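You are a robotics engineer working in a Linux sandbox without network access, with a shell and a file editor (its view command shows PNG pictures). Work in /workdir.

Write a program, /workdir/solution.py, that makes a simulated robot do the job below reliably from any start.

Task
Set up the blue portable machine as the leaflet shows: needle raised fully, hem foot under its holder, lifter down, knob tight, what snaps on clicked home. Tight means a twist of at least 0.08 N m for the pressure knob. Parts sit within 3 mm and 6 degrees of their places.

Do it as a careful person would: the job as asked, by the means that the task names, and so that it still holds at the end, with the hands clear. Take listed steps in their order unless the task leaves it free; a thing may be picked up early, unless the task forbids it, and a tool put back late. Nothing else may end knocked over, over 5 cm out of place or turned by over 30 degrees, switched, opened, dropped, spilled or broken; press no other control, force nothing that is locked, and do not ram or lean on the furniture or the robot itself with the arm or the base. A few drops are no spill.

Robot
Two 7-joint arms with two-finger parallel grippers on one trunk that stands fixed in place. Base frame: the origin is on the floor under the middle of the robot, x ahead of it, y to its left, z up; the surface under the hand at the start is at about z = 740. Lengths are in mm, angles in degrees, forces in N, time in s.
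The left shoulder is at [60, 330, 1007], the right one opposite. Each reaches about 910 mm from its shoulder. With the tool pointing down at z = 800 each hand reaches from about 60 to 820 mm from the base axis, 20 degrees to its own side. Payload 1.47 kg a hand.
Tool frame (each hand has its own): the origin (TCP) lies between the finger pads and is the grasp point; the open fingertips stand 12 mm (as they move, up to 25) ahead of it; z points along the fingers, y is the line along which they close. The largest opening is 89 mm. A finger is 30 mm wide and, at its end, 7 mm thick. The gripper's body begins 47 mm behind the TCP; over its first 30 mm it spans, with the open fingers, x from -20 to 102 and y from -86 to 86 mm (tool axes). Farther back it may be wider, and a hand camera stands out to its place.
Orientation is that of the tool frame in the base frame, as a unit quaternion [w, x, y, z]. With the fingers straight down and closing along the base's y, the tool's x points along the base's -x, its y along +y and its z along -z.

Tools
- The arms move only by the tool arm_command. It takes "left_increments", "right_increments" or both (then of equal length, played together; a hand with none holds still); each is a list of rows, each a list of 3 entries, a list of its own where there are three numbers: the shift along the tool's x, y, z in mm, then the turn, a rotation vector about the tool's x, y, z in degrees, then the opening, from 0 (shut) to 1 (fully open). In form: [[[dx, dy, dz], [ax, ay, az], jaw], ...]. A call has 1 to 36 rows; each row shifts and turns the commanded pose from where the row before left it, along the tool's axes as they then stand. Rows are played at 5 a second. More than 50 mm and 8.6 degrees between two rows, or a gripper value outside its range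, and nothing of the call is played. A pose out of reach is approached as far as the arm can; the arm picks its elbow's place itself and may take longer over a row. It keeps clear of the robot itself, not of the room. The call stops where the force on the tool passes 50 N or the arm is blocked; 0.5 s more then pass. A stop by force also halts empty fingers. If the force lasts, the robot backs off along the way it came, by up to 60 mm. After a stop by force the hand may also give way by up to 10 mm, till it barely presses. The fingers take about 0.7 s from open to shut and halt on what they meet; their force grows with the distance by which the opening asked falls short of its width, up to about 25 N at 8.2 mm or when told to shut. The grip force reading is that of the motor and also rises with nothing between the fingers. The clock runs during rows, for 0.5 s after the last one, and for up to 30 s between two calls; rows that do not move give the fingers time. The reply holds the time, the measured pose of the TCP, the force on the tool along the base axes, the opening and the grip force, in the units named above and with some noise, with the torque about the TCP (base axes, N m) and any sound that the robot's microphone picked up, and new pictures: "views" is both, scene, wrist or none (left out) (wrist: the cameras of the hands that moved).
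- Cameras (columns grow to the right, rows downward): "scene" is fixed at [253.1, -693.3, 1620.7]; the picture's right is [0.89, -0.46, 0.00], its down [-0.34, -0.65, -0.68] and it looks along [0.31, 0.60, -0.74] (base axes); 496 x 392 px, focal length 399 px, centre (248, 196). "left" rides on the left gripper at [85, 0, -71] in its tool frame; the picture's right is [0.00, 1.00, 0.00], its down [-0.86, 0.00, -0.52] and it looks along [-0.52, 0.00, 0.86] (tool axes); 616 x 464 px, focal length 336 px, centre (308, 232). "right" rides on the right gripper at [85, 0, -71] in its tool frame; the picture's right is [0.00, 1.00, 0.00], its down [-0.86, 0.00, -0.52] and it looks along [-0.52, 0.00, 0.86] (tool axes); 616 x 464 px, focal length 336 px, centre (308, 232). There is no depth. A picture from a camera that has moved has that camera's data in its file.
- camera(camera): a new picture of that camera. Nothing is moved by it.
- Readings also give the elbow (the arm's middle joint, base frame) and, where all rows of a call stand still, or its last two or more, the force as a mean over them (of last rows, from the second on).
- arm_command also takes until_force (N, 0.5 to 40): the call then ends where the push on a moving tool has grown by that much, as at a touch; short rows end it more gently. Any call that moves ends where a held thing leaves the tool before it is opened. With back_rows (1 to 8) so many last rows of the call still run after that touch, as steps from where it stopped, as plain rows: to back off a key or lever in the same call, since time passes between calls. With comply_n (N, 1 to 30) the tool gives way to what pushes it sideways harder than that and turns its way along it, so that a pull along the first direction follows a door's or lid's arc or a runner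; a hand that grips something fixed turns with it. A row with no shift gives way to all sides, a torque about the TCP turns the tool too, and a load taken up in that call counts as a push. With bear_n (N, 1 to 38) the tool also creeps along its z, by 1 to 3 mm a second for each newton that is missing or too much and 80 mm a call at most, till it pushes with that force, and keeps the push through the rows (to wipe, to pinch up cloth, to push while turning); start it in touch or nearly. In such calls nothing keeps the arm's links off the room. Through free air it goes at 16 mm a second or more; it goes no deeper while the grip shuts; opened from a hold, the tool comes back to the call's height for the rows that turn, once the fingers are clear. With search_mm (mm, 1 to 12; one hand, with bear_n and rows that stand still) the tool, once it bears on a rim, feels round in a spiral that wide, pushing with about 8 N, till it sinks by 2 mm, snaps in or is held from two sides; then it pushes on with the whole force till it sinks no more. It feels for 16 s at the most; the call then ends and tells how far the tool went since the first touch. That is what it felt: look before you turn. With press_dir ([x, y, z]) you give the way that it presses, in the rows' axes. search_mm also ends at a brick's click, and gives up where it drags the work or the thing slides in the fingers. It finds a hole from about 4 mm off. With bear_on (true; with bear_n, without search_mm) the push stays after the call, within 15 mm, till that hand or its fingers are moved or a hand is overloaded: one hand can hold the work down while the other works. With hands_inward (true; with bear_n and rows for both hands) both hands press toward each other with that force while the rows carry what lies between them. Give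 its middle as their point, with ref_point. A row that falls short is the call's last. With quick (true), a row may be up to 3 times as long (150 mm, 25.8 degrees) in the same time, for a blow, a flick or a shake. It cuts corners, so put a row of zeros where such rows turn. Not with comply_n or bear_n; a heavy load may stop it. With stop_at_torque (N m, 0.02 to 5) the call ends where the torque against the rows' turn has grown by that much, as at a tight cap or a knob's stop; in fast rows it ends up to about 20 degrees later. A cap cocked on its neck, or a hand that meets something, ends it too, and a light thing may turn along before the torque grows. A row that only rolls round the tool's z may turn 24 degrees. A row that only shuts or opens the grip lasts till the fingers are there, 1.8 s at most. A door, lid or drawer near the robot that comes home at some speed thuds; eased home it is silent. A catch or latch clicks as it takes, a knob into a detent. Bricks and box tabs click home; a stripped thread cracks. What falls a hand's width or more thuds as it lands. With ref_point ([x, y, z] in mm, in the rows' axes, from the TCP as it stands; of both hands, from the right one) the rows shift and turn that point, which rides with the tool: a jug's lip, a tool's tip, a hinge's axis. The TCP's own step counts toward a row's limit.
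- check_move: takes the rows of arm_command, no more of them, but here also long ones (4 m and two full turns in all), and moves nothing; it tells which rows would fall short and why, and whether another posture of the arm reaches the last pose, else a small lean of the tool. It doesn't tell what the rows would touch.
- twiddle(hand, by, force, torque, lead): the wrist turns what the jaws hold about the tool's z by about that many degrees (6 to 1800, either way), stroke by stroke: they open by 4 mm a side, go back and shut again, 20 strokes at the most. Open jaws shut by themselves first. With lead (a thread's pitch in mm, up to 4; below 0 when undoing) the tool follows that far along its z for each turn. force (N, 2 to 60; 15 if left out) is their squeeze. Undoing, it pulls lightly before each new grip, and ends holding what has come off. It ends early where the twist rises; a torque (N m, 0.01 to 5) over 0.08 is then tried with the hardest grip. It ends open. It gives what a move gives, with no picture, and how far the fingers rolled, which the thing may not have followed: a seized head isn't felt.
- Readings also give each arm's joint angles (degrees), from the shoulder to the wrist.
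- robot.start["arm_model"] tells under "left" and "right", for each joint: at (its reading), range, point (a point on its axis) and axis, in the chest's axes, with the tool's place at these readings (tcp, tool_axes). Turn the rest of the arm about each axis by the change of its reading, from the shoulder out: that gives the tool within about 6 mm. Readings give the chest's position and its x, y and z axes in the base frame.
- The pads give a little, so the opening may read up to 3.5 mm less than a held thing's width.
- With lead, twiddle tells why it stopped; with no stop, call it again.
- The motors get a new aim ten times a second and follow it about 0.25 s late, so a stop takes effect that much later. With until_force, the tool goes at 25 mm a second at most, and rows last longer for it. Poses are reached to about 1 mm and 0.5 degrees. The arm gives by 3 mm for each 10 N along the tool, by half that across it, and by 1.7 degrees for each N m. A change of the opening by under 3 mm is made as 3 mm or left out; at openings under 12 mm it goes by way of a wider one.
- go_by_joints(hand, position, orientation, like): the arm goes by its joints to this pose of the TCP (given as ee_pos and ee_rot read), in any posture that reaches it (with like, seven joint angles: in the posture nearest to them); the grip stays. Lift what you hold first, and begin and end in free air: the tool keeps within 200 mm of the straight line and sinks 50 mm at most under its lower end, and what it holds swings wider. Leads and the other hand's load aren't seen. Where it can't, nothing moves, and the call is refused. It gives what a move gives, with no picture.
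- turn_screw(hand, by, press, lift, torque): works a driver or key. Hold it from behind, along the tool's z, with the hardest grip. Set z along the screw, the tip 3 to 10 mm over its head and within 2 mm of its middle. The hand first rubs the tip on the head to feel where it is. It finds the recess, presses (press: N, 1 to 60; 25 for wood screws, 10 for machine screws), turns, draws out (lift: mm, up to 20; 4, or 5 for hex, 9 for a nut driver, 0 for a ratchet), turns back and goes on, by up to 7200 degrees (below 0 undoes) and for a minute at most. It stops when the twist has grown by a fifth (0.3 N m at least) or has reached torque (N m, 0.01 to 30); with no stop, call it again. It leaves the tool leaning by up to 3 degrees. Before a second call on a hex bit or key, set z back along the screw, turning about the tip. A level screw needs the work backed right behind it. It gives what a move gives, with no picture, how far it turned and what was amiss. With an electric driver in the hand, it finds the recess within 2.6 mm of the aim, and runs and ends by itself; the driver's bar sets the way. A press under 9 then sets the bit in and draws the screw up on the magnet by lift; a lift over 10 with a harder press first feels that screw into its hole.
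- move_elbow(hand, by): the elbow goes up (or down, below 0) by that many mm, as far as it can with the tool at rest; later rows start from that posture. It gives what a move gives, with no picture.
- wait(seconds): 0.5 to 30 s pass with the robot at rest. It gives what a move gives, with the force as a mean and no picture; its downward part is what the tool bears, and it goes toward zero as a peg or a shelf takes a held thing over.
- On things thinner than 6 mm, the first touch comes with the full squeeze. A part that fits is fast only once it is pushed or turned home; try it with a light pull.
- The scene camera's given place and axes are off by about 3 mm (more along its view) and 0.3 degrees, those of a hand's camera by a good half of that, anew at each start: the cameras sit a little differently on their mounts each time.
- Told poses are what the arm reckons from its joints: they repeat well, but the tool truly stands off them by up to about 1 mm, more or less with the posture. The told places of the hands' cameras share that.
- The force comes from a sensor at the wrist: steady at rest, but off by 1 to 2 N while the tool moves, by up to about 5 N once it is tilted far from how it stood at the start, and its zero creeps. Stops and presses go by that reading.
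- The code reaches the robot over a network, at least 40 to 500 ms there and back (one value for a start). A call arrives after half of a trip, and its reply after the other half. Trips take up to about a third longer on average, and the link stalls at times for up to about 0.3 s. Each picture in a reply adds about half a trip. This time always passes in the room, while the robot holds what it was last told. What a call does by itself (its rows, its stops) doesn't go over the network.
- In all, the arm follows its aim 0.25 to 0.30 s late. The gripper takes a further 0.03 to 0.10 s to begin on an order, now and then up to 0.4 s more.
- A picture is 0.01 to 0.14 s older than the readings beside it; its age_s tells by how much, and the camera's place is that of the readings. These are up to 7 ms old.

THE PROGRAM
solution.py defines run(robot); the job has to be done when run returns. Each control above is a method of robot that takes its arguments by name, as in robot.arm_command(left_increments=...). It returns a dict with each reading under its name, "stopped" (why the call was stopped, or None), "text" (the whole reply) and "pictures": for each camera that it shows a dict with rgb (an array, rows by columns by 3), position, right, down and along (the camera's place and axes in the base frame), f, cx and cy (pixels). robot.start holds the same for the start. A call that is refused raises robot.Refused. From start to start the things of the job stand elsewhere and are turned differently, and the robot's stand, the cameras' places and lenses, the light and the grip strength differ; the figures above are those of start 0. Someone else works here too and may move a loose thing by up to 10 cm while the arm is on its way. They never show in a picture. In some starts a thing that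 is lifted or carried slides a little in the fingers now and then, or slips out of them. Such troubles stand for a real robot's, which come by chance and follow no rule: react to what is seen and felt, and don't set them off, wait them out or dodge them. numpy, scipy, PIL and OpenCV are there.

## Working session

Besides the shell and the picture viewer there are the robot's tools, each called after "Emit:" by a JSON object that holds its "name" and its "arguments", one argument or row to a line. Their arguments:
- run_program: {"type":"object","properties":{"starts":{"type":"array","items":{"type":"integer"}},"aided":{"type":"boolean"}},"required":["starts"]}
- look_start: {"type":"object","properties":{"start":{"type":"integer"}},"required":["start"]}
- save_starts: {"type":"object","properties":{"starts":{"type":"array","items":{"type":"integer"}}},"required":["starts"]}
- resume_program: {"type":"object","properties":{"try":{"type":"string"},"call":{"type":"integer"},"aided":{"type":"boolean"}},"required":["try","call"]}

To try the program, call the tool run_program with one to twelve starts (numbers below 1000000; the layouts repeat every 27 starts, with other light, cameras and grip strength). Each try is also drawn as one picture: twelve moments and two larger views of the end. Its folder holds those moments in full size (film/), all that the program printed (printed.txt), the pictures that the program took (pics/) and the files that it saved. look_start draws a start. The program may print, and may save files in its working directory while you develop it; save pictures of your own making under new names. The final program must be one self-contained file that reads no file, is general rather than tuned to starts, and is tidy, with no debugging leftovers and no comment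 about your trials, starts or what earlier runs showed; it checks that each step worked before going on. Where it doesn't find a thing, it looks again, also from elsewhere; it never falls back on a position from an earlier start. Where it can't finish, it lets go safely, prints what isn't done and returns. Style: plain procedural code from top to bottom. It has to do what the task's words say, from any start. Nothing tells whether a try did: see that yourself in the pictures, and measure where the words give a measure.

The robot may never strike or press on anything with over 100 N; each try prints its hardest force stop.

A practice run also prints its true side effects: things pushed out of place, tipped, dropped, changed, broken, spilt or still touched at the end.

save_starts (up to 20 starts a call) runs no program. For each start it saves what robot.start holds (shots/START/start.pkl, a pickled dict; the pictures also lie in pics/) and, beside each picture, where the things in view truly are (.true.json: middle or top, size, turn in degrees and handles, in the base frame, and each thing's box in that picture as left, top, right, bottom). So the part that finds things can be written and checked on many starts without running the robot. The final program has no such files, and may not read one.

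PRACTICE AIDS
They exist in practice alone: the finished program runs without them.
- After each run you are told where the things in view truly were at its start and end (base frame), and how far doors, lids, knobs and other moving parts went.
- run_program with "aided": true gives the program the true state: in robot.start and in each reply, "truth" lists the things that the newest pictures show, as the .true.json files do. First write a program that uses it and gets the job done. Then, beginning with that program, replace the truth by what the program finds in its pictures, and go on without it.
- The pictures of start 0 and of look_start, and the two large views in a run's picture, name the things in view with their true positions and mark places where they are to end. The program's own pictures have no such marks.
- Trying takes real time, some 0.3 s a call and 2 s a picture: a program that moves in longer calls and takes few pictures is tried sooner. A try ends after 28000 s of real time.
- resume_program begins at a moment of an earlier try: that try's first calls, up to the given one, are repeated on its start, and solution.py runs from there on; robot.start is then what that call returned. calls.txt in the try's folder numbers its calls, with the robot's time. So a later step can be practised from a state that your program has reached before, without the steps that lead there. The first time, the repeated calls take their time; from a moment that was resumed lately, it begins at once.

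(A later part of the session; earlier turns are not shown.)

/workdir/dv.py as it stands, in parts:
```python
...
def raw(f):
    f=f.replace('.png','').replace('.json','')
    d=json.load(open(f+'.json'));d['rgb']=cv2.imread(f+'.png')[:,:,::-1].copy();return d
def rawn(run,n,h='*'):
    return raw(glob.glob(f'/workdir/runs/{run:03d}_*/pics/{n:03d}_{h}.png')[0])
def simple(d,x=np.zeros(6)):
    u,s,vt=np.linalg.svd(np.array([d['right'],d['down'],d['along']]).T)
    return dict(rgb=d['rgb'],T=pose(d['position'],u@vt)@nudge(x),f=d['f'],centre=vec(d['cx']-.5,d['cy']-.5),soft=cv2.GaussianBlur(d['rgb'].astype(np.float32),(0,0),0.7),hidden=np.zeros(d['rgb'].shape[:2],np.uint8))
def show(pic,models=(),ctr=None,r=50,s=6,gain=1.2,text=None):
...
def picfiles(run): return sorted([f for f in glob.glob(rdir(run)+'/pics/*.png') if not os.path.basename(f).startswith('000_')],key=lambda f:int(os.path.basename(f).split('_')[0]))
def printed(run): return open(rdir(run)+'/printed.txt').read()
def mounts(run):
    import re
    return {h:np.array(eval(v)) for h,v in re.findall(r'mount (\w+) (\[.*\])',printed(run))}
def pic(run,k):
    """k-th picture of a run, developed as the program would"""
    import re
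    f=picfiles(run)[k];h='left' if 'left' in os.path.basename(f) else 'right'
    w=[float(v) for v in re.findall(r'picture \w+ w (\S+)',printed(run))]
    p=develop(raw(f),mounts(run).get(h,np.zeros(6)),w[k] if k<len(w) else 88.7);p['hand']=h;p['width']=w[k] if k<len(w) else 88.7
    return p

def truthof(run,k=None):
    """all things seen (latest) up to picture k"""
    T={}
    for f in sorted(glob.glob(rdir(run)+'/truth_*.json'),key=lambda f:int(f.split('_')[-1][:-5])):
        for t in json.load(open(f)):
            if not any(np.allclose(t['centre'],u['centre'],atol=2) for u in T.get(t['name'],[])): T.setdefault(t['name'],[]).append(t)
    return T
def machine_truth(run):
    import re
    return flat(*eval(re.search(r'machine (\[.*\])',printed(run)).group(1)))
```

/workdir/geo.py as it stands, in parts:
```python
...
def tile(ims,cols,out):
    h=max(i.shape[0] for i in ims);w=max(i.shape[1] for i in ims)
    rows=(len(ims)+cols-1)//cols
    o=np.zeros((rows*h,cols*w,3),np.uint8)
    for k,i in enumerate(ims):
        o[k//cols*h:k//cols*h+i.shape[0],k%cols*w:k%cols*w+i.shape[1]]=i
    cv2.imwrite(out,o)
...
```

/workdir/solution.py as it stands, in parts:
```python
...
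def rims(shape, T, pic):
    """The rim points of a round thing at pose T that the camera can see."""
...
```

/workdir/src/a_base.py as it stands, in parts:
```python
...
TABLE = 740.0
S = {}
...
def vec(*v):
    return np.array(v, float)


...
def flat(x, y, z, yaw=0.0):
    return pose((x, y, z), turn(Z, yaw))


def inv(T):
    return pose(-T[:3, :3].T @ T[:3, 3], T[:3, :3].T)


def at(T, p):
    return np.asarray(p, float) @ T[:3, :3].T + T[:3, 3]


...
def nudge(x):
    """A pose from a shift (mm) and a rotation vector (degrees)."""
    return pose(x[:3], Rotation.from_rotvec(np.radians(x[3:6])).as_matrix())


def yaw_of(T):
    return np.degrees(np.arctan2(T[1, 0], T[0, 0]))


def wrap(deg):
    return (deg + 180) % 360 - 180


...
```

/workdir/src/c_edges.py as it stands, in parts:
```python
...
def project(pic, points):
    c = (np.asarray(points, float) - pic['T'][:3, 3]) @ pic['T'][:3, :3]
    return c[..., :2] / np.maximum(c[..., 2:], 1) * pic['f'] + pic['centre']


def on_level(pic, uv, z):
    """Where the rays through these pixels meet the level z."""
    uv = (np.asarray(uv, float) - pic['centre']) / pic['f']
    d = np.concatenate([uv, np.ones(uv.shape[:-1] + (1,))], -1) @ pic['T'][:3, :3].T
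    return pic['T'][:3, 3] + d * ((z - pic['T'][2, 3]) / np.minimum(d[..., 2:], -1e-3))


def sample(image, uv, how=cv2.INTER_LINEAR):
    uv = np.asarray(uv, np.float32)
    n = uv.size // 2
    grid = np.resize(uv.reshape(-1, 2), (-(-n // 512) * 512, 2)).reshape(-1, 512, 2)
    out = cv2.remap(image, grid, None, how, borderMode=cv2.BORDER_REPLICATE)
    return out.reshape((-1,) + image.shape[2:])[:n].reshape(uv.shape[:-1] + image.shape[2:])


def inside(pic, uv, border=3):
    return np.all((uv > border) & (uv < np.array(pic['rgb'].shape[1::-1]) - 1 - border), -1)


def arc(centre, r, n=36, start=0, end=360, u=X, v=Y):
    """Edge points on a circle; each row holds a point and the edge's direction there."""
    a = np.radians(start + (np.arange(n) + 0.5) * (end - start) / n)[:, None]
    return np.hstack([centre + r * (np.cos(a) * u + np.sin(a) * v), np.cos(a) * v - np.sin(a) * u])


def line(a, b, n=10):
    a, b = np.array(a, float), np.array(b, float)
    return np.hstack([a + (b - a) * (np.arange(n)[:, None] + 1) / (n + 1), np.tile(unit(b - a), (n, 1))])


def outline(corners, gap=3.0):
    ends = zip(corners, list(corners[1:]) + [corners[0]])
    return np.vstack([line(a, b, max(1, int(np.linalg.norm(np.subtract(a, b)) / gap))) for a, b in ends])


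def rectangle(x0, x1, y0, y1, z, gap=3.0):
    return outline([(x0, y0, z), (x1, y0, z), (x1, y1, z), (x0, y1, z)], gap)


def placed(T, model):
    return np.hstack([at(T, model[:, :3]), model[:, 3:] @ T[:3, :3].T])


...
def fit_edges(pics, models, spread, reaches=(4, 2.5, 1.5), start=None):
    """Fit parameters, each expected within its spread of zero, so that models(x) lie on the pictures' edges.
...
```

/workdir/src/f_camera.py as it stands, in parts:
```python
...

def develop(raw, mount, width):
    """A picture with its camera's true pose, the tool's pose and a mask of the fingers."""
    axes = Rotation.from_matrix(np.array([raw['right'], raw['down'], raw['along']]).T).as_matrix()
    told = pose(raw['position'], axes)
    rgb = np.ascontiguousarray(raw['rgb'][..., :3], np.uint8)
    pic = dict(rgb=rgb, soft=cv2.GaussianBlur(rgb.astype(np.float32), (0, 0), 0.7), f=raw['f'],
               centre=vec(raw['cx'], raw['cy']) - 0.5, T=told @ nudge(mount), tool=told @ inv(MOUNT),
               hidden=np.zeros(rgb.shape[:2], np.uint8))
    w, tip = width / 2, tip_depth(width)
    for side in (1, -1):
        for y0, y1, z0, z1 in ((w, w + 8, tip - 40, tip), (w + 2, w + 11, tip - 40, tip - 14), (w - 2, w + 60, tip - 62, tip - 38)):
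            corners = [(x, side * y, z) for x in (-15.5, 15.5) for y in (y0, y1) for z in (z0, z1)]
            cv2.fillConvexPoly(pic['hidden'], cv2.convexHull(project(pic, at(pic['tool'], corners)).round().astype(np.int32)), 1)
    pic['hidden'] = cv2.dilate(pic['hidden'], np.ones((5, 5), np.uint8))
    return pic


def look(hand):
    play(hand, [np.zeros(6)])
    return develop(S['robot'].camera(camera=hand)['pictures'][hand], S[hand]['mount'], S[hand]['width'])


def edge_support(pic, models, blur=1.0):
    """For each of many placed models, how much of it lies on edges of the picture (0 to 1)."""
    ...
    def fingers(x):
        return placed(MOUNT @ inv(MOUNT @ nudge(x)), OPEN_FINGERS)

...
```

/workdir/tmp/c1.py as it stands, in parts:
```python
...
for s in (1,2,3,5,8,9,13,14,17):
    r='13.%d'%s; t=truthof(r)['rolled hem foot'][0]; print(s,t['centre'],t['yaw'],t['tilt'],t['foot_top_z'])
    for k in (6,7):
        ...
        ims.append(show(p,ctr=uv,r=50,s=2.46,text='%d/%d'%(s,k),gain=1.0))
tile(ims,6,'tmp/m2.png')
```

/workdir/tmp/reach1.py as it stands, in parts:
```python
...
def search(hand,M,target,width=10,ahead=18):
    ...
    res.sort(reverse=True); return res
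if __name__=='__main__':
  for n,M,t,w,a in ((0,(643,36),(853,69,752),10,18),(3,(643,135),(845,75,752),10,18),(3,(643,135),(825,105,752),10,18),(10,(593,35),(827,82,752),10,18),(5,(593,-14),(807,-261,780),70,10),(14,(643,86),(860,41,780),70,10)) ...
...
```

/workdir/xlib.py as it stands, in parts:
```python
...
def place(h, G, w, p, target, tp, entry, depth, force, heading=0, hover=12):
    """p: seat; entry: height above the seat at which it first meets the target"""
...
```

View /workdir/tmp/m.png

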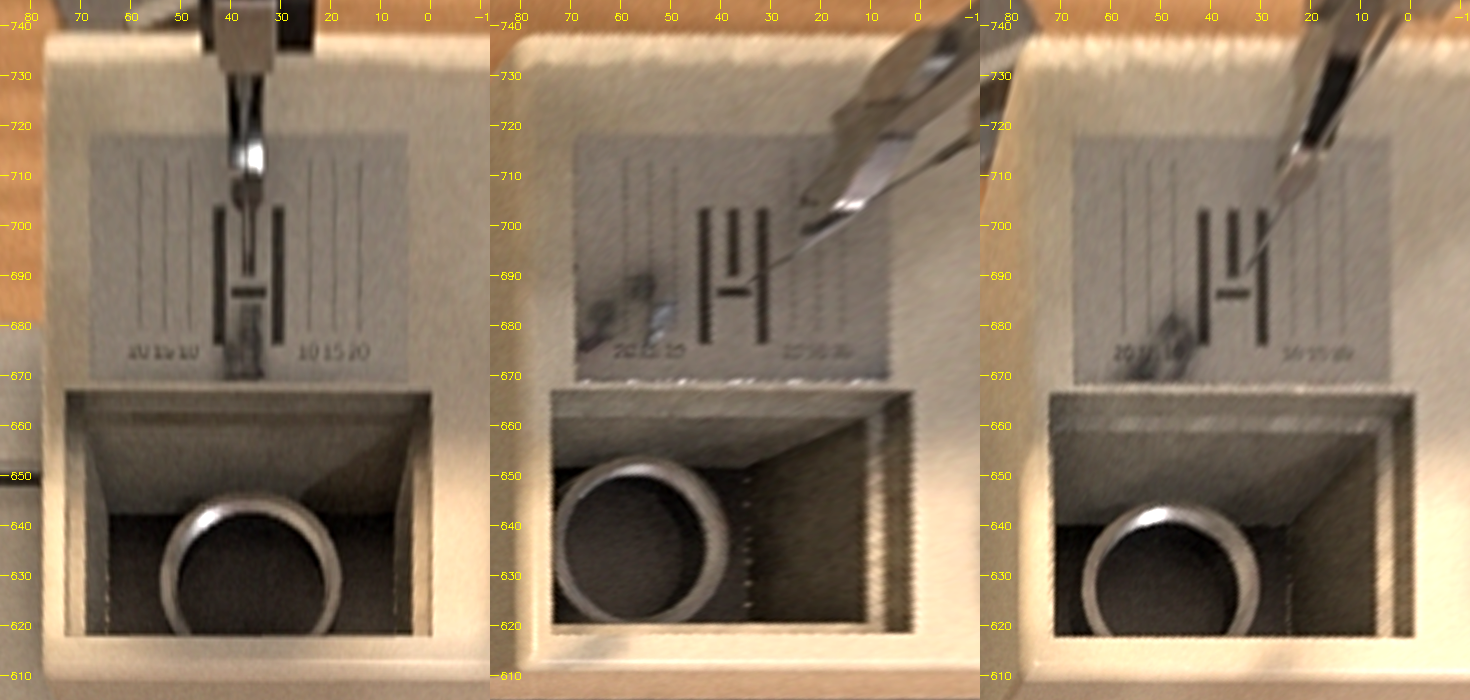

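```bash
cd /workdir; cat > tmp/c4.py <<'E'
import sys; sys.path.insert(0,'/workdir')
from dv import *
ML=vec(1.8, 0.04, -0.17, -0.025, 0.083, -0.035)
P=[simple(rawn(run,n),ML) for run,n in ((4,8),(4,11),(4,10),(4,34),(5,102),(4,5),(4,12),(4,7))]
M=flat(642.7,36.3,740)
g0=vec(24.6,36.7,26.4,75.4,32,33.7,61,4.7,6.9,43.1,45.1,3.5,20.9,17,44,62)
def model(g):
    z=g[15]
    parts=[line((s*g[0],-34,z),(s*g[0],34,z),20) for s in (1,-1)]+[line((-22,s*g[1],z),(22,s*g[1],z),14) for s in (1,-1)]
    parts+=[line((g[k],-30,z),(g[k],30,z),16) for k in (2,3)]+[line((28,s*g[4],z),(73,s*g[4],z),14) for s in (1,-1)]
    parts+=[line((35,s*g[k],z),(60,s*g[k],z),8) for s in (1,-1) for k in (7,8)]
    parts+=[line((g[k],s*5.2,z),(g[k],s*6.4,z),1) for s in (1,-1) for k in (5,6)]
    parts+=[line((g[k],-3.5,z),(g[k],3.5,z),4) for k in (9,10)]
    parts+=[arc(vec(0,0,g[14]),g[k],40) for k in (12,13)]
    return np.vstack(parts)
def vis(p,m):
    c=at(inv(M),p['T'][:3,3]); q=m[:,:3]
    s=(62-q[:,2])/(c[2]-q[:,2]); h=q+s[:,None]*(c-q)
    ok=(np.abs(q[:,2]-62)<2)|((np.abs(h[:,0])<23)&(np.abs(h[:,1])<35))
    for t in np.linspace(0.05,1,40):
        h=q+t*(c-q); ok&=~((h[:,0]>17)&(h[:,0]<92)&(np.abs(h[:,1])<42)&(h[:,2]>118)&(h[:,2]<237))
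    return ok
V=[vis(p,model(g0)) for p in P]
n=len(g0)
def models(x):
    m=model(g0+x[:n]); return [placed(M@flat(x[n+3*k],x[n+3*k+1],0,x[n+3*k+2]),m[V[k]]) for k in range(len(P))]
x,share=fit_edges(P,models,[1e-3]*n+[2,2,0.5]*len(P),(6,4,2.5))
x,share=fit_edges(P,models,[1]*n+[2,2,0.5]*len(P),(2,1.5,1.5),x)
print(g0+x[:n],share);print(x[n:].reshape(-1,3))
tile([show(p,m,r=90,s=2.7) for p,m in zip(P,models(x))][:6],3,'tmp/m.png')
E
python3 tmp/c4.py
```

```text
[24.69 36.99 26.57 76.39 32.11 33.98 61.49  4.69  7.1  43.43 45.48  3.5  20.77 16.82 43.59 61.16] 0.7875275938189845
[[ 0.47  0.12 -0.08]
 [ 0.33 -0.12  0.19]
 [ 0.23 -1.35 -0.07]
 [ 0.63 -0.47 -0.06]
 [-0.72  0.65 -0.63]
 [-0.21 -0.41  0.15]
 [-0.28 -0.32  0.06]
 [-1.14  1.47  0.22]]
```

View /workdir/tmp/m.png

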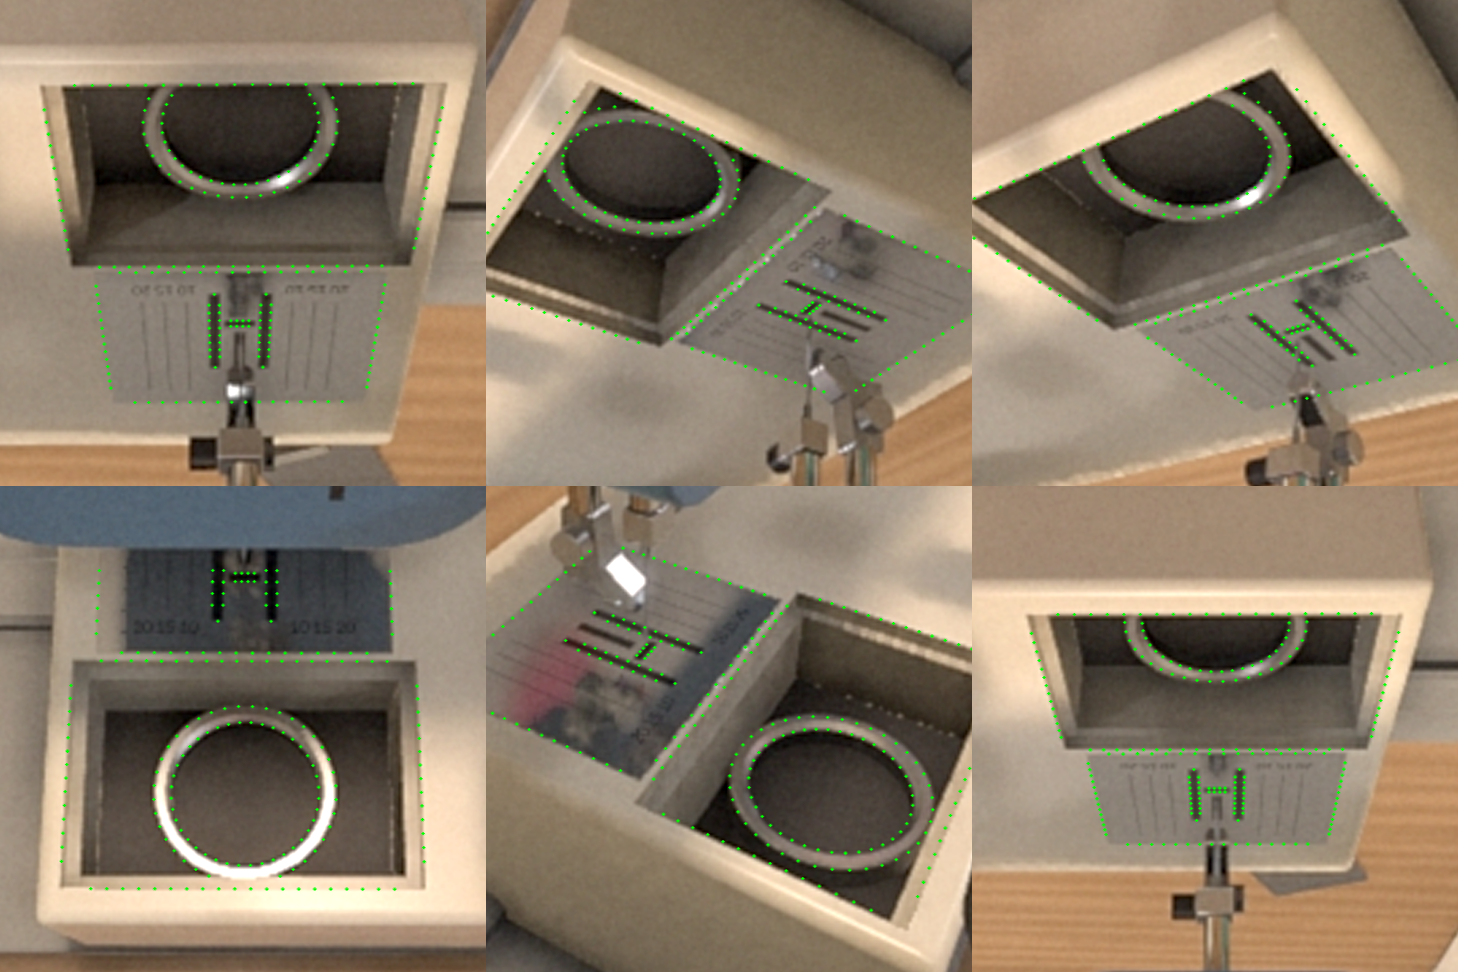

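```bash
cd /workdir; cat > tmp/c5.py <<'E'
import sys; sys.path.insert(0,'/workdir')
from dv import *
ims=[]
for s in (1,2,3,5,8,9,13,14,15,17):
    r='13.%d'%s; M=machine_truth(r); p=pic(r,2)
    sc=2; xs=110-np.arange(0,115*sc)/sc; ys=55-np.arange(0,365*sc)/sc
    P=at(M,np.stack(np.broadcast_arrays(xs[:,None],ys[None,:],237.),-1))
    im=sample(p['rgb'],project(p,P),cv2.INTER_CUBIC)[:,:,::-1].copy()
    for x in range(0,110,20): cv2.line(im,(0,(110-x)*sc),(8,(110-x)*sc),(0,255,255)); cv2.putText(im,str(x),(10,(110-x)*sc+4),0,0.35,(0,255,255))
    for y in range(-300,55,20): cv2.line(im,((55-y)*sc,0),((55-y)*sc,8),(0,255,255)); cv2.putText(im,str(y),((55-y)*sc-12,20),0,0.35,(0,255,255))
    ims.append(im); print(s,M[:2,3],p['T'][:3,3])
tile(ims,2,'tmp/m.png')
E
python3 tmp/c5.py
```

```text
1 [593.  86.] [ 591.58   29.55 1239.  ]
2 [593. -15.] [ 591.82   29.44 1240.15]
3 [643. 135.] [ 592.48   30.75 1238.65]
5 [593. -14.] [ 591.87   29.95 1240.4 ]
8 [643.  85.] [ 591.04   30.24 1242.86]
9 [643. 135.] [ 591.86   30.17 1241.45]
13 [643.  85.] [ 592.33   30.37 1239.09]
14 [643.  86.] [ 591.5    29.72 1236.84]
15 [593. 186.] [ 591.05   29.92 1240.24]
17 [643.  86.] [ 591.28   30.03 1242.92]
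```

View /workdir/tmp/m.png

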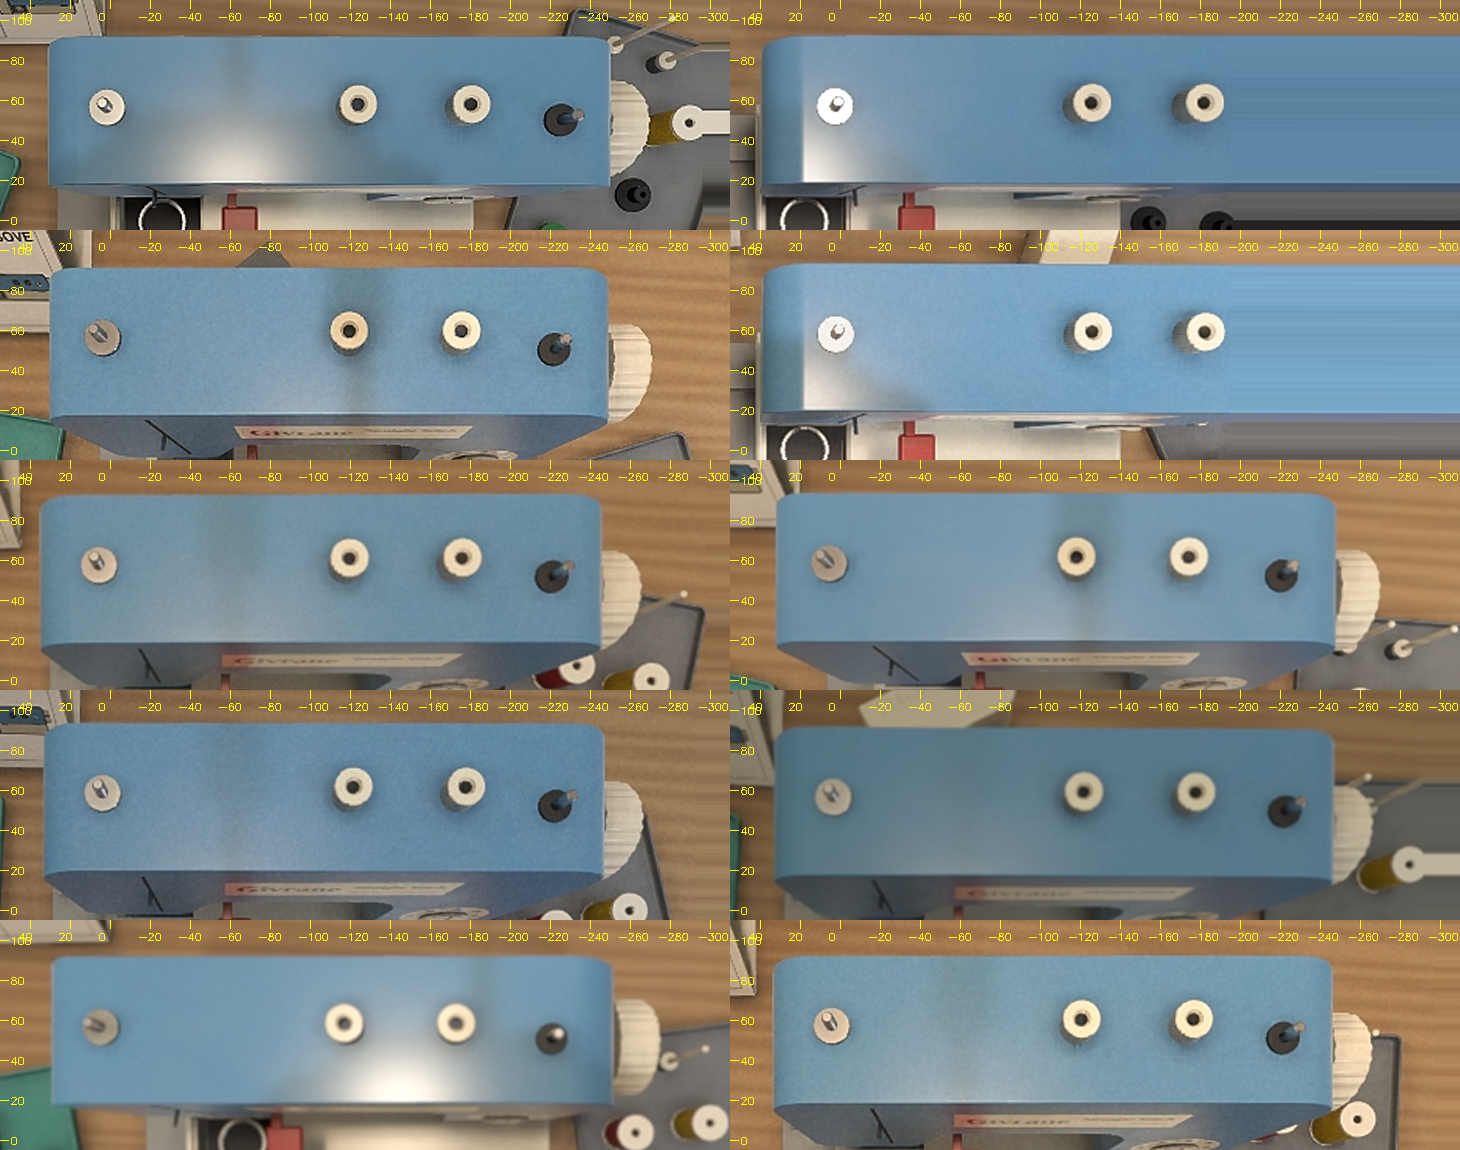

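```bash
cd /workdir; cat > tmp/c6.py <<'E'
import sys; sys.path.insert(0,'/workdir')
from dv import *
from collections import defaultdict
D=defaultdict(list)
def col(p,pts):
    uv=project(p,pts); ok=inside(p,uv)&(sample(p['hidden'],uv,cv2.INTER_NEAREST)==0)
    if ok.mean()<0.9: return None
    c=np.median(sample(p['soft'],uv),0)+4
    return vec(np.log(c[0]/c[1]),np.log(c[2]/c[1]),c.mean())
for s in (1,2,3,5,8,9,13,14,17):
    r='13.%d'%s; M=machine_truth(r); T=truthof(r)
    n=len(picfiles(r))
    for k in (0,1,5,6,n-2):
        p=pic(r,k)
        c=p['soft'][::4,::4].reshape(-1,3)+4; a=np.log(c[:,0]/c[:,1]); b=np.log(c[:,2]/c[:,1]); w=(a>0.12)&(a<0.5)&(b<-0.2)&(b>-0.7)
        wood=vec(np.median(a[w]),np.median(b[w]),np.median(c[w].mean(1))); D['wood'].append(wood)
        for name,rad in (('bobbin case',14),('wound bobbin',7),('unwound bobbin',7),('pressure knob',7),('spool felt',10),('cotton reel',10),('spool cap',11.5),('hook cover',10),('bed extension',15)):
            for t in T[name]:
                z=t['foot_top_z'][1] if name not in('spool cap','hook cover') else t['centre'][2]-3
                if (k in (1,n-2))!=(t['centre'][1]<M[1,3]-150) or t['centre'][0]>800: continue
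                v=col(p,arc(vec(*t['centre'][:2],z),rad,24)[:,:3])
                if v is not None: D[name].append(vec(v[0]-wood[0]+0.27,v[1]-wood[1]-0.37,v[2]/wood[2]))
                if name in('bobbin case','spool felt'):
                    v=col(p,arc(vec(*t['centre'][:2],744),25,24)[:,:3])
                    if v is not None: D['tray '+name].append(vec(v[0]-wood[0]+0.27,v[1]-wood[1]-0.37,v[2]/wood[2]))
        if k==0:
            v=col(pic(r,2),at(M,line((40,-20,237),(80,-200,237))[:,:3]))
            if v is not None: D['blue'].append(vec(v[0]-wood[0]+0.27,v[1]-wood[1]-0.37,v[2]/wood[2]))
for k,v in D.items():
    v=np.array(v); print('%-20s'%k,len(v),np.min(v,0),np.median(v,0),np.max(v,0))
E
python3 tmp/c6.py
```

```text
wood                 45 [ 0.13 -0.42 86.63] [  0.25  -0.34 111.49] [  0.3   -0.28 142.59]
bobbin case          27 [-0.06 -0.18  0.42] [ 0.08 -0.13  0.59] [ 0.12 -0.1   0.85]
tray bobbin case     27 [-0.36 -0.2   0.87] [-0.29 -0.15  1.04] [-0.22 -0.12  1.12]
wound bobbin         27 [-0.01 -0.16  1.67] [ 0.06 -0.1   2.02] [ 0.1  -0.03  2.44]
unwound bobbin       27 [-0.01 -0.19  1.63] [ 0.06 -0.11  2.02] [ 0.11 -0.01  2.3 ]
pressure knob        18 [-0.03 -0.17  1.65] [ 0.03 -0.08  2.29] [0.11 0.03 2.53]
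hook cover           17 [ 0.01 -0.14  0.8 ] [ 0.03 -0.08  0.84] [ 0.1  -0.02  0.89]
bed extension        6 [ 0.09 -0.2   1.82] [ 0.1  -0.19  1.89] [ 0.11 -0.18  1.95]
blue                 9 [-0.31  0.04  1.25] [-0.22  0.09  1.32] [-0.12  0.12  1.6 ]
spool felt           36 [-0.71 -0.65  0.43] [-0.6 -0.6  0.6] [-0.56 -0.52  0.65]
tray spool felt      35 [ 0.02 -0.13  0.65] [ 0.07 -0.09  0.87] [ 0.1  -0.02  0.96]
cotton reel          36 [ 0.06 -0.19  1.61] [ 0.1  -0.17  1.74] [ 0.11 -0.09  1.84]
spool cap            36 [ 0.04 -0.19  0.39] [ 0.13 -0.16  0.64] [ 0.17 -0.05  0.95]
```

```bash
cd /workdir; cat > tmp/c7.py <<'E'
import sys; sys.path.insert(0,'/workdir')
from dv import *
def rect(p,T,z,hx,hy,s):
    xs=hx-np.arange(0,2*hx*s)/s; ys=hy-np.arange(0,2*hy*s)/s
    P=at(T,np.stack(np.broadcast_arrays(xs[:,None],ys[None,:],z),-1))
    im=sample(p['rgb'],project(p,P),cv2.INTER_CUBIC)[:,:,::-1].copy()
    st=10 if s<10 else 5
    for x in range(-hx//st*st,hx,st): cv2.line(im,(0,(hx-x)*s),(8,(hx-x)*s),(0,255,255)); cv2.putText(im,str(x),(10,(hx-x)*s+4),0,0.35,(0,255,255))
    for y in range(-hy//st*st,hy,st): cv2.line(im,((hy-y)*s,0),((hy-y)*s,8),(0,255,255)); cv2.putText(im,str(y),((hy-y)*s-8,20),0,0.35,(0,255,255))
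    return im
if __name__=='__main__':
  ims=[]
  for s,k in ((1,6),(5,6),(3,6),(1,7)):
    r='13.%d'%s; t=truthof(r)['rolled hem foot'][0]
    ims.append(rect(pic(r,k),flat(*t['centre'][:2],756,t['yaw']+90),1.5,24,13,14))
  tile(ims,4,'tmp/m.png')
  ims=[]
  for s,k,z in ((5,8,3),(5,8,12),(14,8,12)):
    r='13.%d'%s; t=truthof(r)['hook cover'][0]
    ims.append(rect(pic(r,k),flat(*t['centre'][:2],740,t['yaw']+90),z,35,45,5))
  for s,k in ((1,10),(9,10),(17,11)):
    r='13.%d'%s; t=truthof(r)['bed extension'][0]
    ims.append(cv2.rotate(rect(pic(r,k),flat(*t['centre'][:2],740,t['yaw']+90),50,75,40,3),cv2.ROTATE_90_CLOCKWISE))
  tile(ims,3,'tmp/m2.png')
E
python3 tmp/c7.py
```

```text
(no output)
```

View /workdir/tmp/m.png

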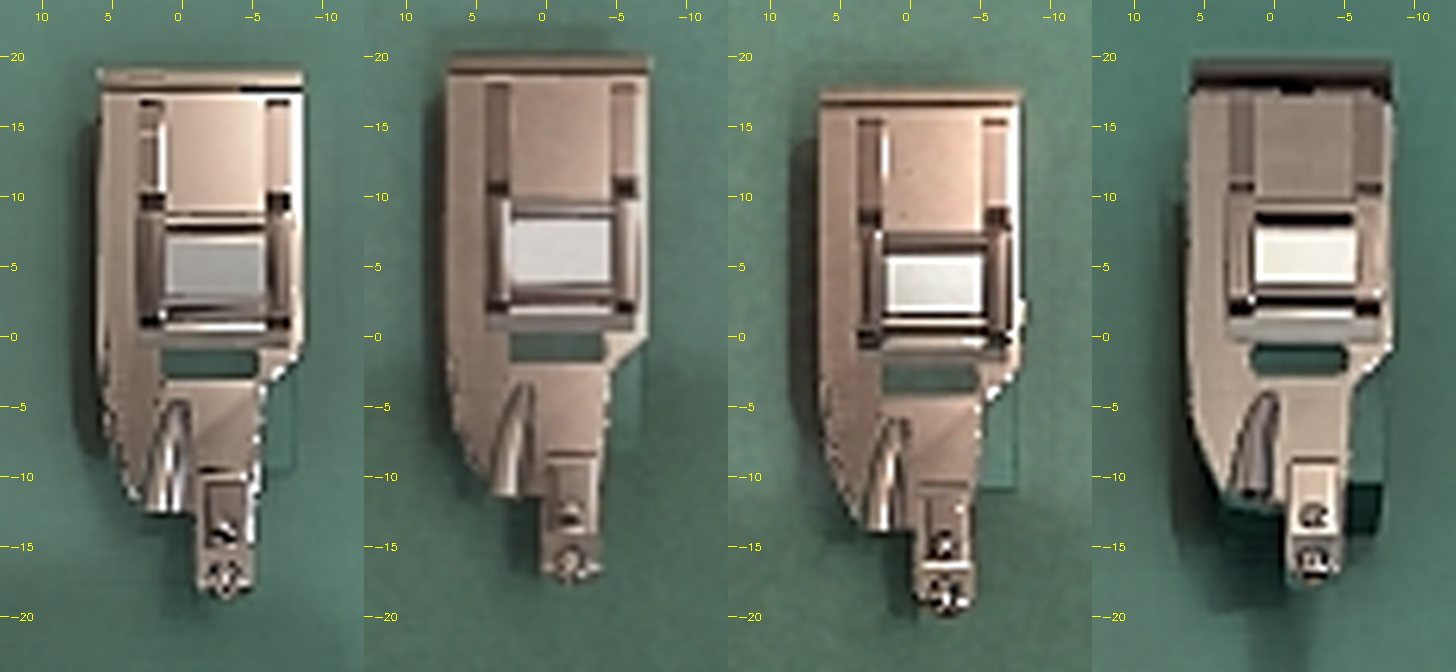

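View /workdir/tmp/m2.png

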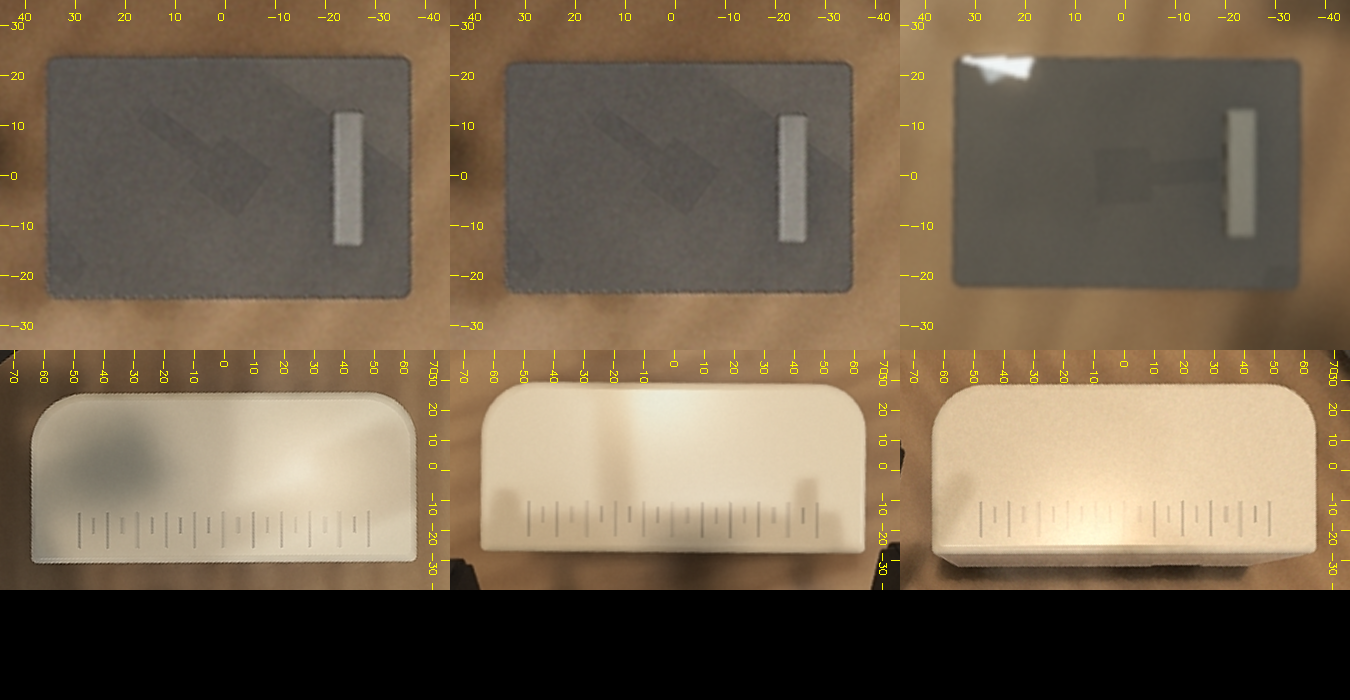

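```bash
cd /workdir; cat > src/g_parts.py <<'E'


# ---------------------------------------------------------------- what the things look like
# Each part's frame stands on its underside, turned as the machine's frame when the part is in its place.
# edges: what shows from above; level: the height of the main ones; drums: (radius, from, to) of round bodies;
# patches: points with the colour that they have; stands: the heights over the table at which the part may stand.

COLOURS = dict(white=(0.07, -0.13, 0.65, 0.17, 0.17, 0.55), dark=(0.08, -0.14, -0.7, 0.22, 0.22, 0.8),
               grey=(0.04, -0.08, -0.15, 0.13, 0.15, 0.55), metal=(0.08, -0.12, 0.4, 0.25, 0.28, 1.1),
               green=(-0.6, -0.58, -0.5, 0.35, 0.3, 0.8), blue=(-0.27, 0.14, 0.0, 0.24, 0.16, 1.0),
               red=(1.1, -0.1, -0.5, 0.6, 0.4, 1.3), yellow=(0.3, -1.3, -0.3, 0.3, 0.65, 1.3))


def ring(r, z):
    return arc(vec(0, 0, z), r, int(12 + 2.4 * r))


def drum_part(rims, drums, patches, stands=(4, 0)):
    return dict(edges=np.vstack([ring(*rim) for rim in rims]), level=rims[0][1], drums=drums, stands=stands, yaws=[0],
                patches=[(ring(r, z)[:, :3], colour) for r, z, colour in patches],
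                radius=max(r for r, _, _ in drums), height=max(z for _, _, z in drums))


def flat_part(edges, level, patches, radius, height, stands):
    return dict(edges=np.vstack(edges), level=level, drums=[], stands=stands, yaws=range(-180, 180, 6),
                patches=[(points[:, :3], colour) for points, colour in patches], radius=radius, height=height)


def extension_outline(z):
    return np.vstack([line((-64.7, -28, z), (64.7, -28, z), 36), line((64.7, -28, z), (64.7, 9, z), 12),
                      arc(vec(45.7, 9, z), 19, 9, 0, 90), line((45.7, 28, z), (-45.7, 28, z), 26),
                      arc(vec(-45.7, 9, z), 19, 9, 90, 180), line((-64.7, 9, z), (-64.7, -28, z), 12)])


FOOT_OUTLINE = [(18.4, 7.2), (0, 7.2), (-5, 6.9), (-10, 5.3), (-12.5, 3.5), (-12.5, 0.3), (-18, 0.3), (-18, -3.6),
                (-11, -3.7), (-3.5, -4.4), (-1.5, -7.2), (18.4, -7.2)]
RIB = -23.2
PARTS = {
    'case': drum_part([(16.5, 13), (11.5, 13)], [(16.5, 0, 13)], [(14, 13, 'dark')]),
    'bobbin': drum_part([(10.4, 11.5), (3.1, 11.5)], [(10.4, 0, 11.5)], [(6.8, 11.5, 'white'), (0.6, 11.5, 'dark')]),
    'knob': drum_part([(13, 14.5), (11.3, 16)], [(13, 0, 14.5)], [(8, 16, 'metal'), (1, 16, 'metal')]),
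    'post': drum_part([(8, 13), (3, 74.5)], [(8, 10, 13), (3, 0, 75)], [(5.5, 13, 'white'), (0.5, 45, 'white'), (0.5, 70, 'white')], (7, 0)),
    'felt': drum_part([(15, 5), (3.6, 5)], [(15, 0, 5)], [(10, 5, 'green')], (12, 4, 0)),
    'reel': drum_part([(15, 42), (4, 42)], [(15, 0, 42)], [(12, 42, 'white'), (7, 42, 'white')]),
    'cap': drum_part([(15.5, 3), (7, 14), (3, 14)], [(15.5, 0, 3), (7, 0, 14)], [(12, 3, 'dark'), (5, 14, 'dark')]),
    'foot': flat_part([outline([(x, y, 2 if x > 18 else 1.2) for x, y in FOOT_OUTLINE], 1.2), rectangle(-3.2, -1.1, -4.2, 2.6, 1.2, 1.5)],
                      1.2, [(rectangle(2, 15, -4, 5, 2), 'metal'), (line((-5, -2, 2), (-15, -1.5, 2)), 'metal')], 19, 5, (16, 4, 0)),
    'cover': flat_part([rectangle(-24.2, 24.2, -36.3, 36.3, z) for z in (3, 0)] + [rectangle(-12.5, 12.5, RIB - 2.6, RIB + 2.6, 12, 2)],
                       3, [(rectangle(-19, 19, -12, 31, 3), 'grey'), (rectangle(-20, 20, -33, -14, 3), 'grey')], 44, 12, (0, 11)),
    'extension': flat_part([extension_outline(49.3)], 49.3,
                           [(rectangle(-55, 55, -20, 18, 50, 8), 'white'), (rectangle(-30, 30, -5, 5, 50, 8), 'white')], 70, 50, (0,)),
}
E
cat > src/h_find.py <<'E'


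# ---------------------------------------------------------------- finding things

def likeness(tones, colour):
    """How well tones (red and blue over green, and brightness, as logarithms) match a named colour, from 0 to 1."""
    middle, spread = np.reshape(COLOURS[colour], (2, 3))
    return np.exp(-np.sum(((tones - middle) / spread) ** 4, -1))


def shows(pic, points):
    uv = project(pic, points)
    return inside(pic, uv) & (sample(pic['hidden'], uv, cv2.INTER_NEAREST) == 0)


def coloured(pic, points, colour):
    """The share of those points in view that have the colour."""
    seen = shows(pic, points)
    return np.sum(likeness(sample(pic['tone'], project(pic, points)), colour) * seen) / max(seen.sum(), 0.3 * len(seen))


def colour_match(pic, shape, T):
    return np.prod([min(1.0, 0.1 + 1.4 * coloured(pic, at(T, points), colour)) for points, colour in shape['patches']])


def edges_seen(shape, T, pic):
    """The edges of a thing at pose T that the thing itself does not hide from the camera."""
    model = shape['edges']
    p = model[:, :3]
    sight = at(inv(T), pic['T'][:3, 3]) - p
    seen = np.ones(len(p), bool)
    if not p[:, 2].all():
        wall = np.sum(np.cross(model[:, 3:], Z) * sight, 1) > 0
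        seen = np.where(p[:, 2] == 0, wall, ~wall | (p[:, 2] != shape['level']))
    for r, low, high in shape['drums']:
        for z in np.linspace(low, high, 4 + int(high - low) // 3):
            s = (z - p[:, 2]) / sight[:, 2]
            seen &= (s < 1e-3) | (np.linalg.norm(p[:, :2] + s[:, None] * sight[:, :2], axis=1) > r + 0.2)
    return model[seen]


def fit_part(pics, shape, T, spread, reaches=(4, 2.5, 1.5)):
    """The pose near T that fits the pictures, and how well; spread is in the part's axes, mm and degrees."""
    models = [edges_seen(shape, T, pic) for pic in pics]
    x, share = fit_edges(pics, lambda x: [placed(T @ nudge(x), m) for m in models], spread, reaches)
    return T @ nudge(x), share


def spots(pic, edges, z, yaws, centre, half, count=8):
    """The level poses (at height z, within half of centre) at which most of these edges lie on the picture's."""
    cell = max(0.5, np.linalg.norm(vec(*centre[:2], z) - pic['T'][:3, 3]) / pic['f'], np.abs(edges[:, :2]).max() / 45)
    n = int(np.linalg.norm(edges[:, :2], axis=1).max() / cell) + 3
    k = np.arange(-int(half / cell) - n, int(half / cell) + n + 1) * cell
    grid = np.stack(np.broadcast_arrays(centre[0] + k[:, None], centre[1] + k[None, :], z), -1)
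    image = np.log(cv2.GaussianBlur(sample(pic['soft'], project(pic, grid)), (0, 0), 0.8) + 20)
    gx, gy = np.gradient(image, axis=(0, 1))
    weight = cv2.erode(shows(pic, grid).astype(np.uint8), np.ones((3, 3), np.uint8)) / (np.sum(gx ** 2 + gy ** 2, -1) + 0.004)
    field = [(f * weight).astype(np.float32) for f in (np.sum(gy ** 2 - gx ** 2, -1), -2 * np.sum(gx * gy, -1))]
    best, turned = np.full(weight.shape, -1.0), np.zeros(weight.shape)
    for yaw in yaws:
        e = placed(flat(0, 0, 0, yaw), edges)
        kernels = np.zeros((2, 2 * n + 1, 2 * n + 1), np.float32)
        i, j = (np.round(e[:, :2] / cell).astype(int) + n).T
        for kernel, value in zip(kernels, (e[:, 3] ** 2 - e[:, 4] ** 2, 2 * e[:, 3] * e[:, 4])):
            np.add.at(kernel, (i, j), value / len(e))
        score = sum(cv2.filter2D(f, -1, kernel, borderType=cv2.BORDER_CONSTANT) for f, kernel in zip(field, kernels))
        turned[score > best] = yaw
        best = np.maximum(best, score)
    i, j = np.nonzero((best >= cv2.dilate(best, np.ones((7, 7), np.uint8))) & (best > 0.12))
    return [flat(*grid[i[m], j[m]], turned[i[m], j[m]]) for m in np.argsort(-best[i, j])[:count]]


def candidates(pic, kind, centre, half, z=None, count=8):
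    """Where a part of this kind may stand in the picture: (score, pose), the best first."""
    shape, out = PARTS[kind], []
    z = TABLE + shape['stands'][0] if z is None else z
    main = shape['edges'][np.abs(shape['edges'][:, 2] - shape['level']) < 1.9]
    lean = 8 if kind == 'cover' else 0.1
    for P in spots(pic, main, z + shape['level'], shape['yaws'], centre, half, count):
        for yaw in (0, 180) if kind in ('cover', 'extension') else (0,):
            T = P @ flat(0, 0, -shape['level'], yaw)
            if colour_match(pic, shape, T) > 0.15:
                T, _ = fit_part([pic], shape, T, (3, 3, 5, lean, lean, 5 if len(shape['yaws']) > 1 else 0.01))
                model = placed(T, edges_seen(shape, T, pic))
                out.append((edge_support(pic, model) * colour_match(pic, shape, T), T))
    return sorted(out, key=lambda c: -c[0])
E
python3 - <<'E'
s=open('/workdir/src/f_camera.py').read()
s=s.replace('''def develop(raw, mount, width):
    """A picture with its camera's true pose, the tool's pose and a mask of the fingers."""''','''def veil(pic, corners):
    """Mark the outline of these points as hiding what lies behind."""
    hull = cv2.convexHull(np.clip(project(pic, corners), -9999, 9999).round().astype(np.int32))
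    cv2.fillConvexPoly(pic['hidden'], hull, 1)
    cv2.polylines(pic['hidden'], [hull], True, 1, 5)


def corners_of(x0, x1, y0, y1, z0, z1):
    return np.array([(x, y, z) for x in (x0, x1) for y in (y0, y1) for z in (z0, z1)], float)


def colour_cast(pic):
    """How far the camera's tones are off, judged by the wooden table."""
    tones = pic['tone'][::4, ::4].reshape(-1, 3)
    wood = (np.abs(tones[:, 0] - 0.3) < 0.22) & (np.abs(tones[:, 1] + 0.45) < 0.25)
    return np.median(tones[wood], 0) - vec(0.27, -0.37, 0) if wood.mean() > 0.05 else np.zeros(3)


def develop(raw, mount, cast, width):
    """A picture with its camera's true pose, the tool's pose, its tones and a mask of the fingers."""''')
s=s.replace('''               hidden=np.zeros(rgb.shape[:2], np.uint8))
''','''               hidden=np.zeros(rgb.shape[:2], np.uint8))
    r, g, b = np.moveaxis(pic['soft'] + 4, -1, 0)
    pic['tone'] = (np.log(np.dstack([r / g, b / g, (r + g + b) / 335])) - cast).astype(np.float32)
''')
s=s.replace('''            corners = [(x, side * y, z) for x in (-15.5, 15.5) for y in (y0, y1) for z in (z0, z1)]
            cv2.fillConvexPoly(pic['hidden'], cv2.convexHull(project(pic, at(pic['tool'], corners)).round().astype(np.int32)), 1)
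    pic['hidden'] = cv2.dilate(pic['hidden'], np.ones((5, 5), np.uint8))
''','''            veil(pic, at(pic['tool'], corners_of(-15.5, 15.5, side * y0, side * y1, z0, z1)))
''')
s=s.replace("S[hand]['mount'], S[hand]['width'])","S[hand]['mount'], S[hand]['cast'], S[hand]['width'])")
open('/workdir/src/f_camera.py','w').write(s)
s=open('/workdir/dv.py').read()
s=s.replace("p=develop(raw(f),mounts(run).get(h,np.zeros(6)),w[k]","p=develop(raw(f),mounts(run).get(h,np.zeros(6)),cast(run,h),w[k]")
s+='''
import functools
@functools.lru_cache(None)
def cast(run,h):
    import re
    m=re.search(r'cast %s (\\[.*\\])'%h,printed(run))
    if m: return np.array(eval(m.group(1)))
    f=[f for f in picfiles(run) if h in os.path.basename(f)][0]
    return colour_cast(develop(raw(f),np.zeros(6),np.zeros(3),88.7))
NAMES={'bobbin case':'case','wound bobbin':'bobbin','unwound bobbin':'bobbin','pressure knob':'knob','spool post':'post','spool felt':'felt','cotton reel':'reel','spool cap':'cap','rolled hem foot':'foot','hook cover':'cover','bed extension':'extension'}
'''
open('/workdir/dv.py','w').write(s)
E
cat > tmp/c8.py <<'E'
import sys,time; sys.path.insert(0,'/workdir')
from dv import *
from collections import defaultdict
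good=defaultdict(list);bad=defaultdict(list);dz=defaultdict(list)
for s in (1,2,3,5,8,9,13,14,17):
    r='13.%d'%s; M=machine_truth(r); T=truthof(r); n=len(picfiles(r))
    for k,kinds in ((5,['case','bobbin','knob','foot','cover']),(n-2,['post','felt','reel','cap']),(4,['extension','cover']),(0,['case','bobbin','knob','foot','cover'])):
        p=pic(r,k); c=on_level(p,p['centre'],740)
        for kind in kinds:
            t0=time.time(); C=candidates(p,kind,c,240); dt=time.time()-t0
            ts=[t for nm,l in T.items() if NAMES.get(nm)==kind for t in l]
            for t in ts:
                if not shows(p,vec(*t['centre'])[None])[0] or np.abs(vec(*t['centre'])-c)[:2].max()>240: continue
                m=[(sc,P) for sc,P in C if np.linalg.norm(P[:2,3]-t['centre'][:2])<8]
                good[kind,k==0].append(round(float(m[0][0]),2) if m else 0)
                if m: dz[kind].append(m[0][1][2,3]-t['foot_top_z'][0])
                if m and kind in('cover','extension','foot') and abs(wrap(yaw_of(m[0][1])-t['yaw']-90))>6: print('yaw',s,k,kind,yaw_of(m[0][1]),t['yaw']+90,[round(a,2) for a,b in m])
            f=[sc for sc,P in C if all(np.linalg.norm(P[:2,3]-t['centre'][:2])>=8 for t in ts)]
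            bad[kind,k==0].append(round(float(max(f+[0])),2))
for k in good: print(k,sorted(good[k]),'| false',sorted(bad[k])[-5:])
for k in dz: print(k,np.mean(dz[k]).round(1),np.std(dz[k]).round(1))
E
time python3 tmp/c8.py
```

```text
('case', False) [0.53, 0.6, 0.66, 0.72, 0.73, 0.77, 0.77, 0.8, 0.8] | false [0.39, 0.39, 0.4, 0.42, 0.43]
('bobbin', False) [0.59, 0.83, 0.84, 0.89, 0.98, 0.98, 0.99, 0.99, 0.99, 0.99, 0.99, 0.99, 0.99, 1.0, 1.0, 1.0, 1.0, 1.0] | false [0.0, 0.1, 0.11, 0.22, 0.46]
('knob', False) [0.95, 0.95, 0.98, 0.98, 0.98, 0.99, 0.99, 0.99, 0.99] | false [0.74, 0.75, 0.75, 0.83, 0.85]
('foot', False) [0.62, 0.67, 0.71, 0.72, 0.73, 0.74, 0.74, 0.89, 0.9] | false [0.58, 0.58, 0.58, 0.59, 0.59]
('cover', False) [0, 0.42, 0.55, 0.58, 0.6, 0.63, 0.67, 0.68, 0.72, 0.75] | false [0.47, 0.48, 0.5, 0.51, 0.51]
('post', False) [0.22, 0.22, 0.22, 0.23, 0.32, 0.32, 0.32, 0.33, 0.36, 0.42, 0.58, 0.59, 0.7, 0.73, 0.8, 0.82, 0.94, 0.98] | false [0.34, 0.35, 0.35, 0.39, 0.41]
('felt', False) [0.65, 0.69, 0.7, 0.72, 0.72, 0.72, 0.73, 0.73, 0.74, 0.74, 0.74, 0.74, 0.75, 0.75, 0.76, 0.77, 0.8, 0.86] | false [0.0, 0.0, 0.0, 0.0, 0.4]
('reel', False) [0.99, 0.99, 0.99, 0.99, 0.99, 0.99, 0.99, 0.99, 0.99, 1.0, 1.0, 1.0, 1.0, 1.0, 1.0, 1.0, 1.0, 1.0] | false [0.21, 0.22, 0.26, 0.27, 0.32]
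('cap', False) [0.4, 0.41, 0.43, 0.53, 0.53, 0.55, 0.58, 0.59, 0.66, 0.67, 0.68, 0.7, 0.7, 0.7, 0.7, 0.76, 0.76, 0.78] | false [0.27, 0.28, 0.3, 0.35, 0.36]
('extension', False) [0.85, 0.96, 0.97, 0.97, 0.98, 0.98, 0.98] | false [0.39, 0.41, 0.46, 0.57, 0.6]
('case', True) [0.64, 0.71, 0.79, 0.79, 0.8, 0.82, 0.85, 0.85, 0.88] | false [0.57, 0.57, 0.6, 0.6, 0.61]
('bobbin', True) [0.23, 0.26, 0.54, 0.56, 0.87, 0.99, 0.99, 0.99, 0.99, 0.99, 0.99, 0.99, 0.99, 0.99, 1.0, 1.0, 1.0, 1.0] | false [0.06, 0.07, 0.08, 0.21, 0.22]
('knob', True) [0.97, 0.98, 0.99, 0.99, 1.0, 1.0, 1.0, 1.0, 1.0] | false [0.93, 0.94, 0.96, 0.97, 0.98]
('foot', True) [0.53, 0.58, 0.6, 0.61, 0.74, 0.76, 0.76, 0.76, 0.77] | false [0.57, 0.59, 0.6, 0.6, 0.62]
('cover', True) [0, 0, 0.58, 0.7, 0.71, 0.71, 0.77, 0.8] | false [0.46, 0.49, 0.5, 0.55, 0.69]
case 2.3 2.2
bobbin -0.6 1.0
knob -2.0 0.8
foot 0.3 1.4
cover 2.3 3.2
post 0.2 1.1
felt -1.6 1.6
reel 1.8 1.2
cap 5.3 2.2
extension 1.7 1.2
real	1m50.207s
user	1m47.896s
sys	0m1.543s
```

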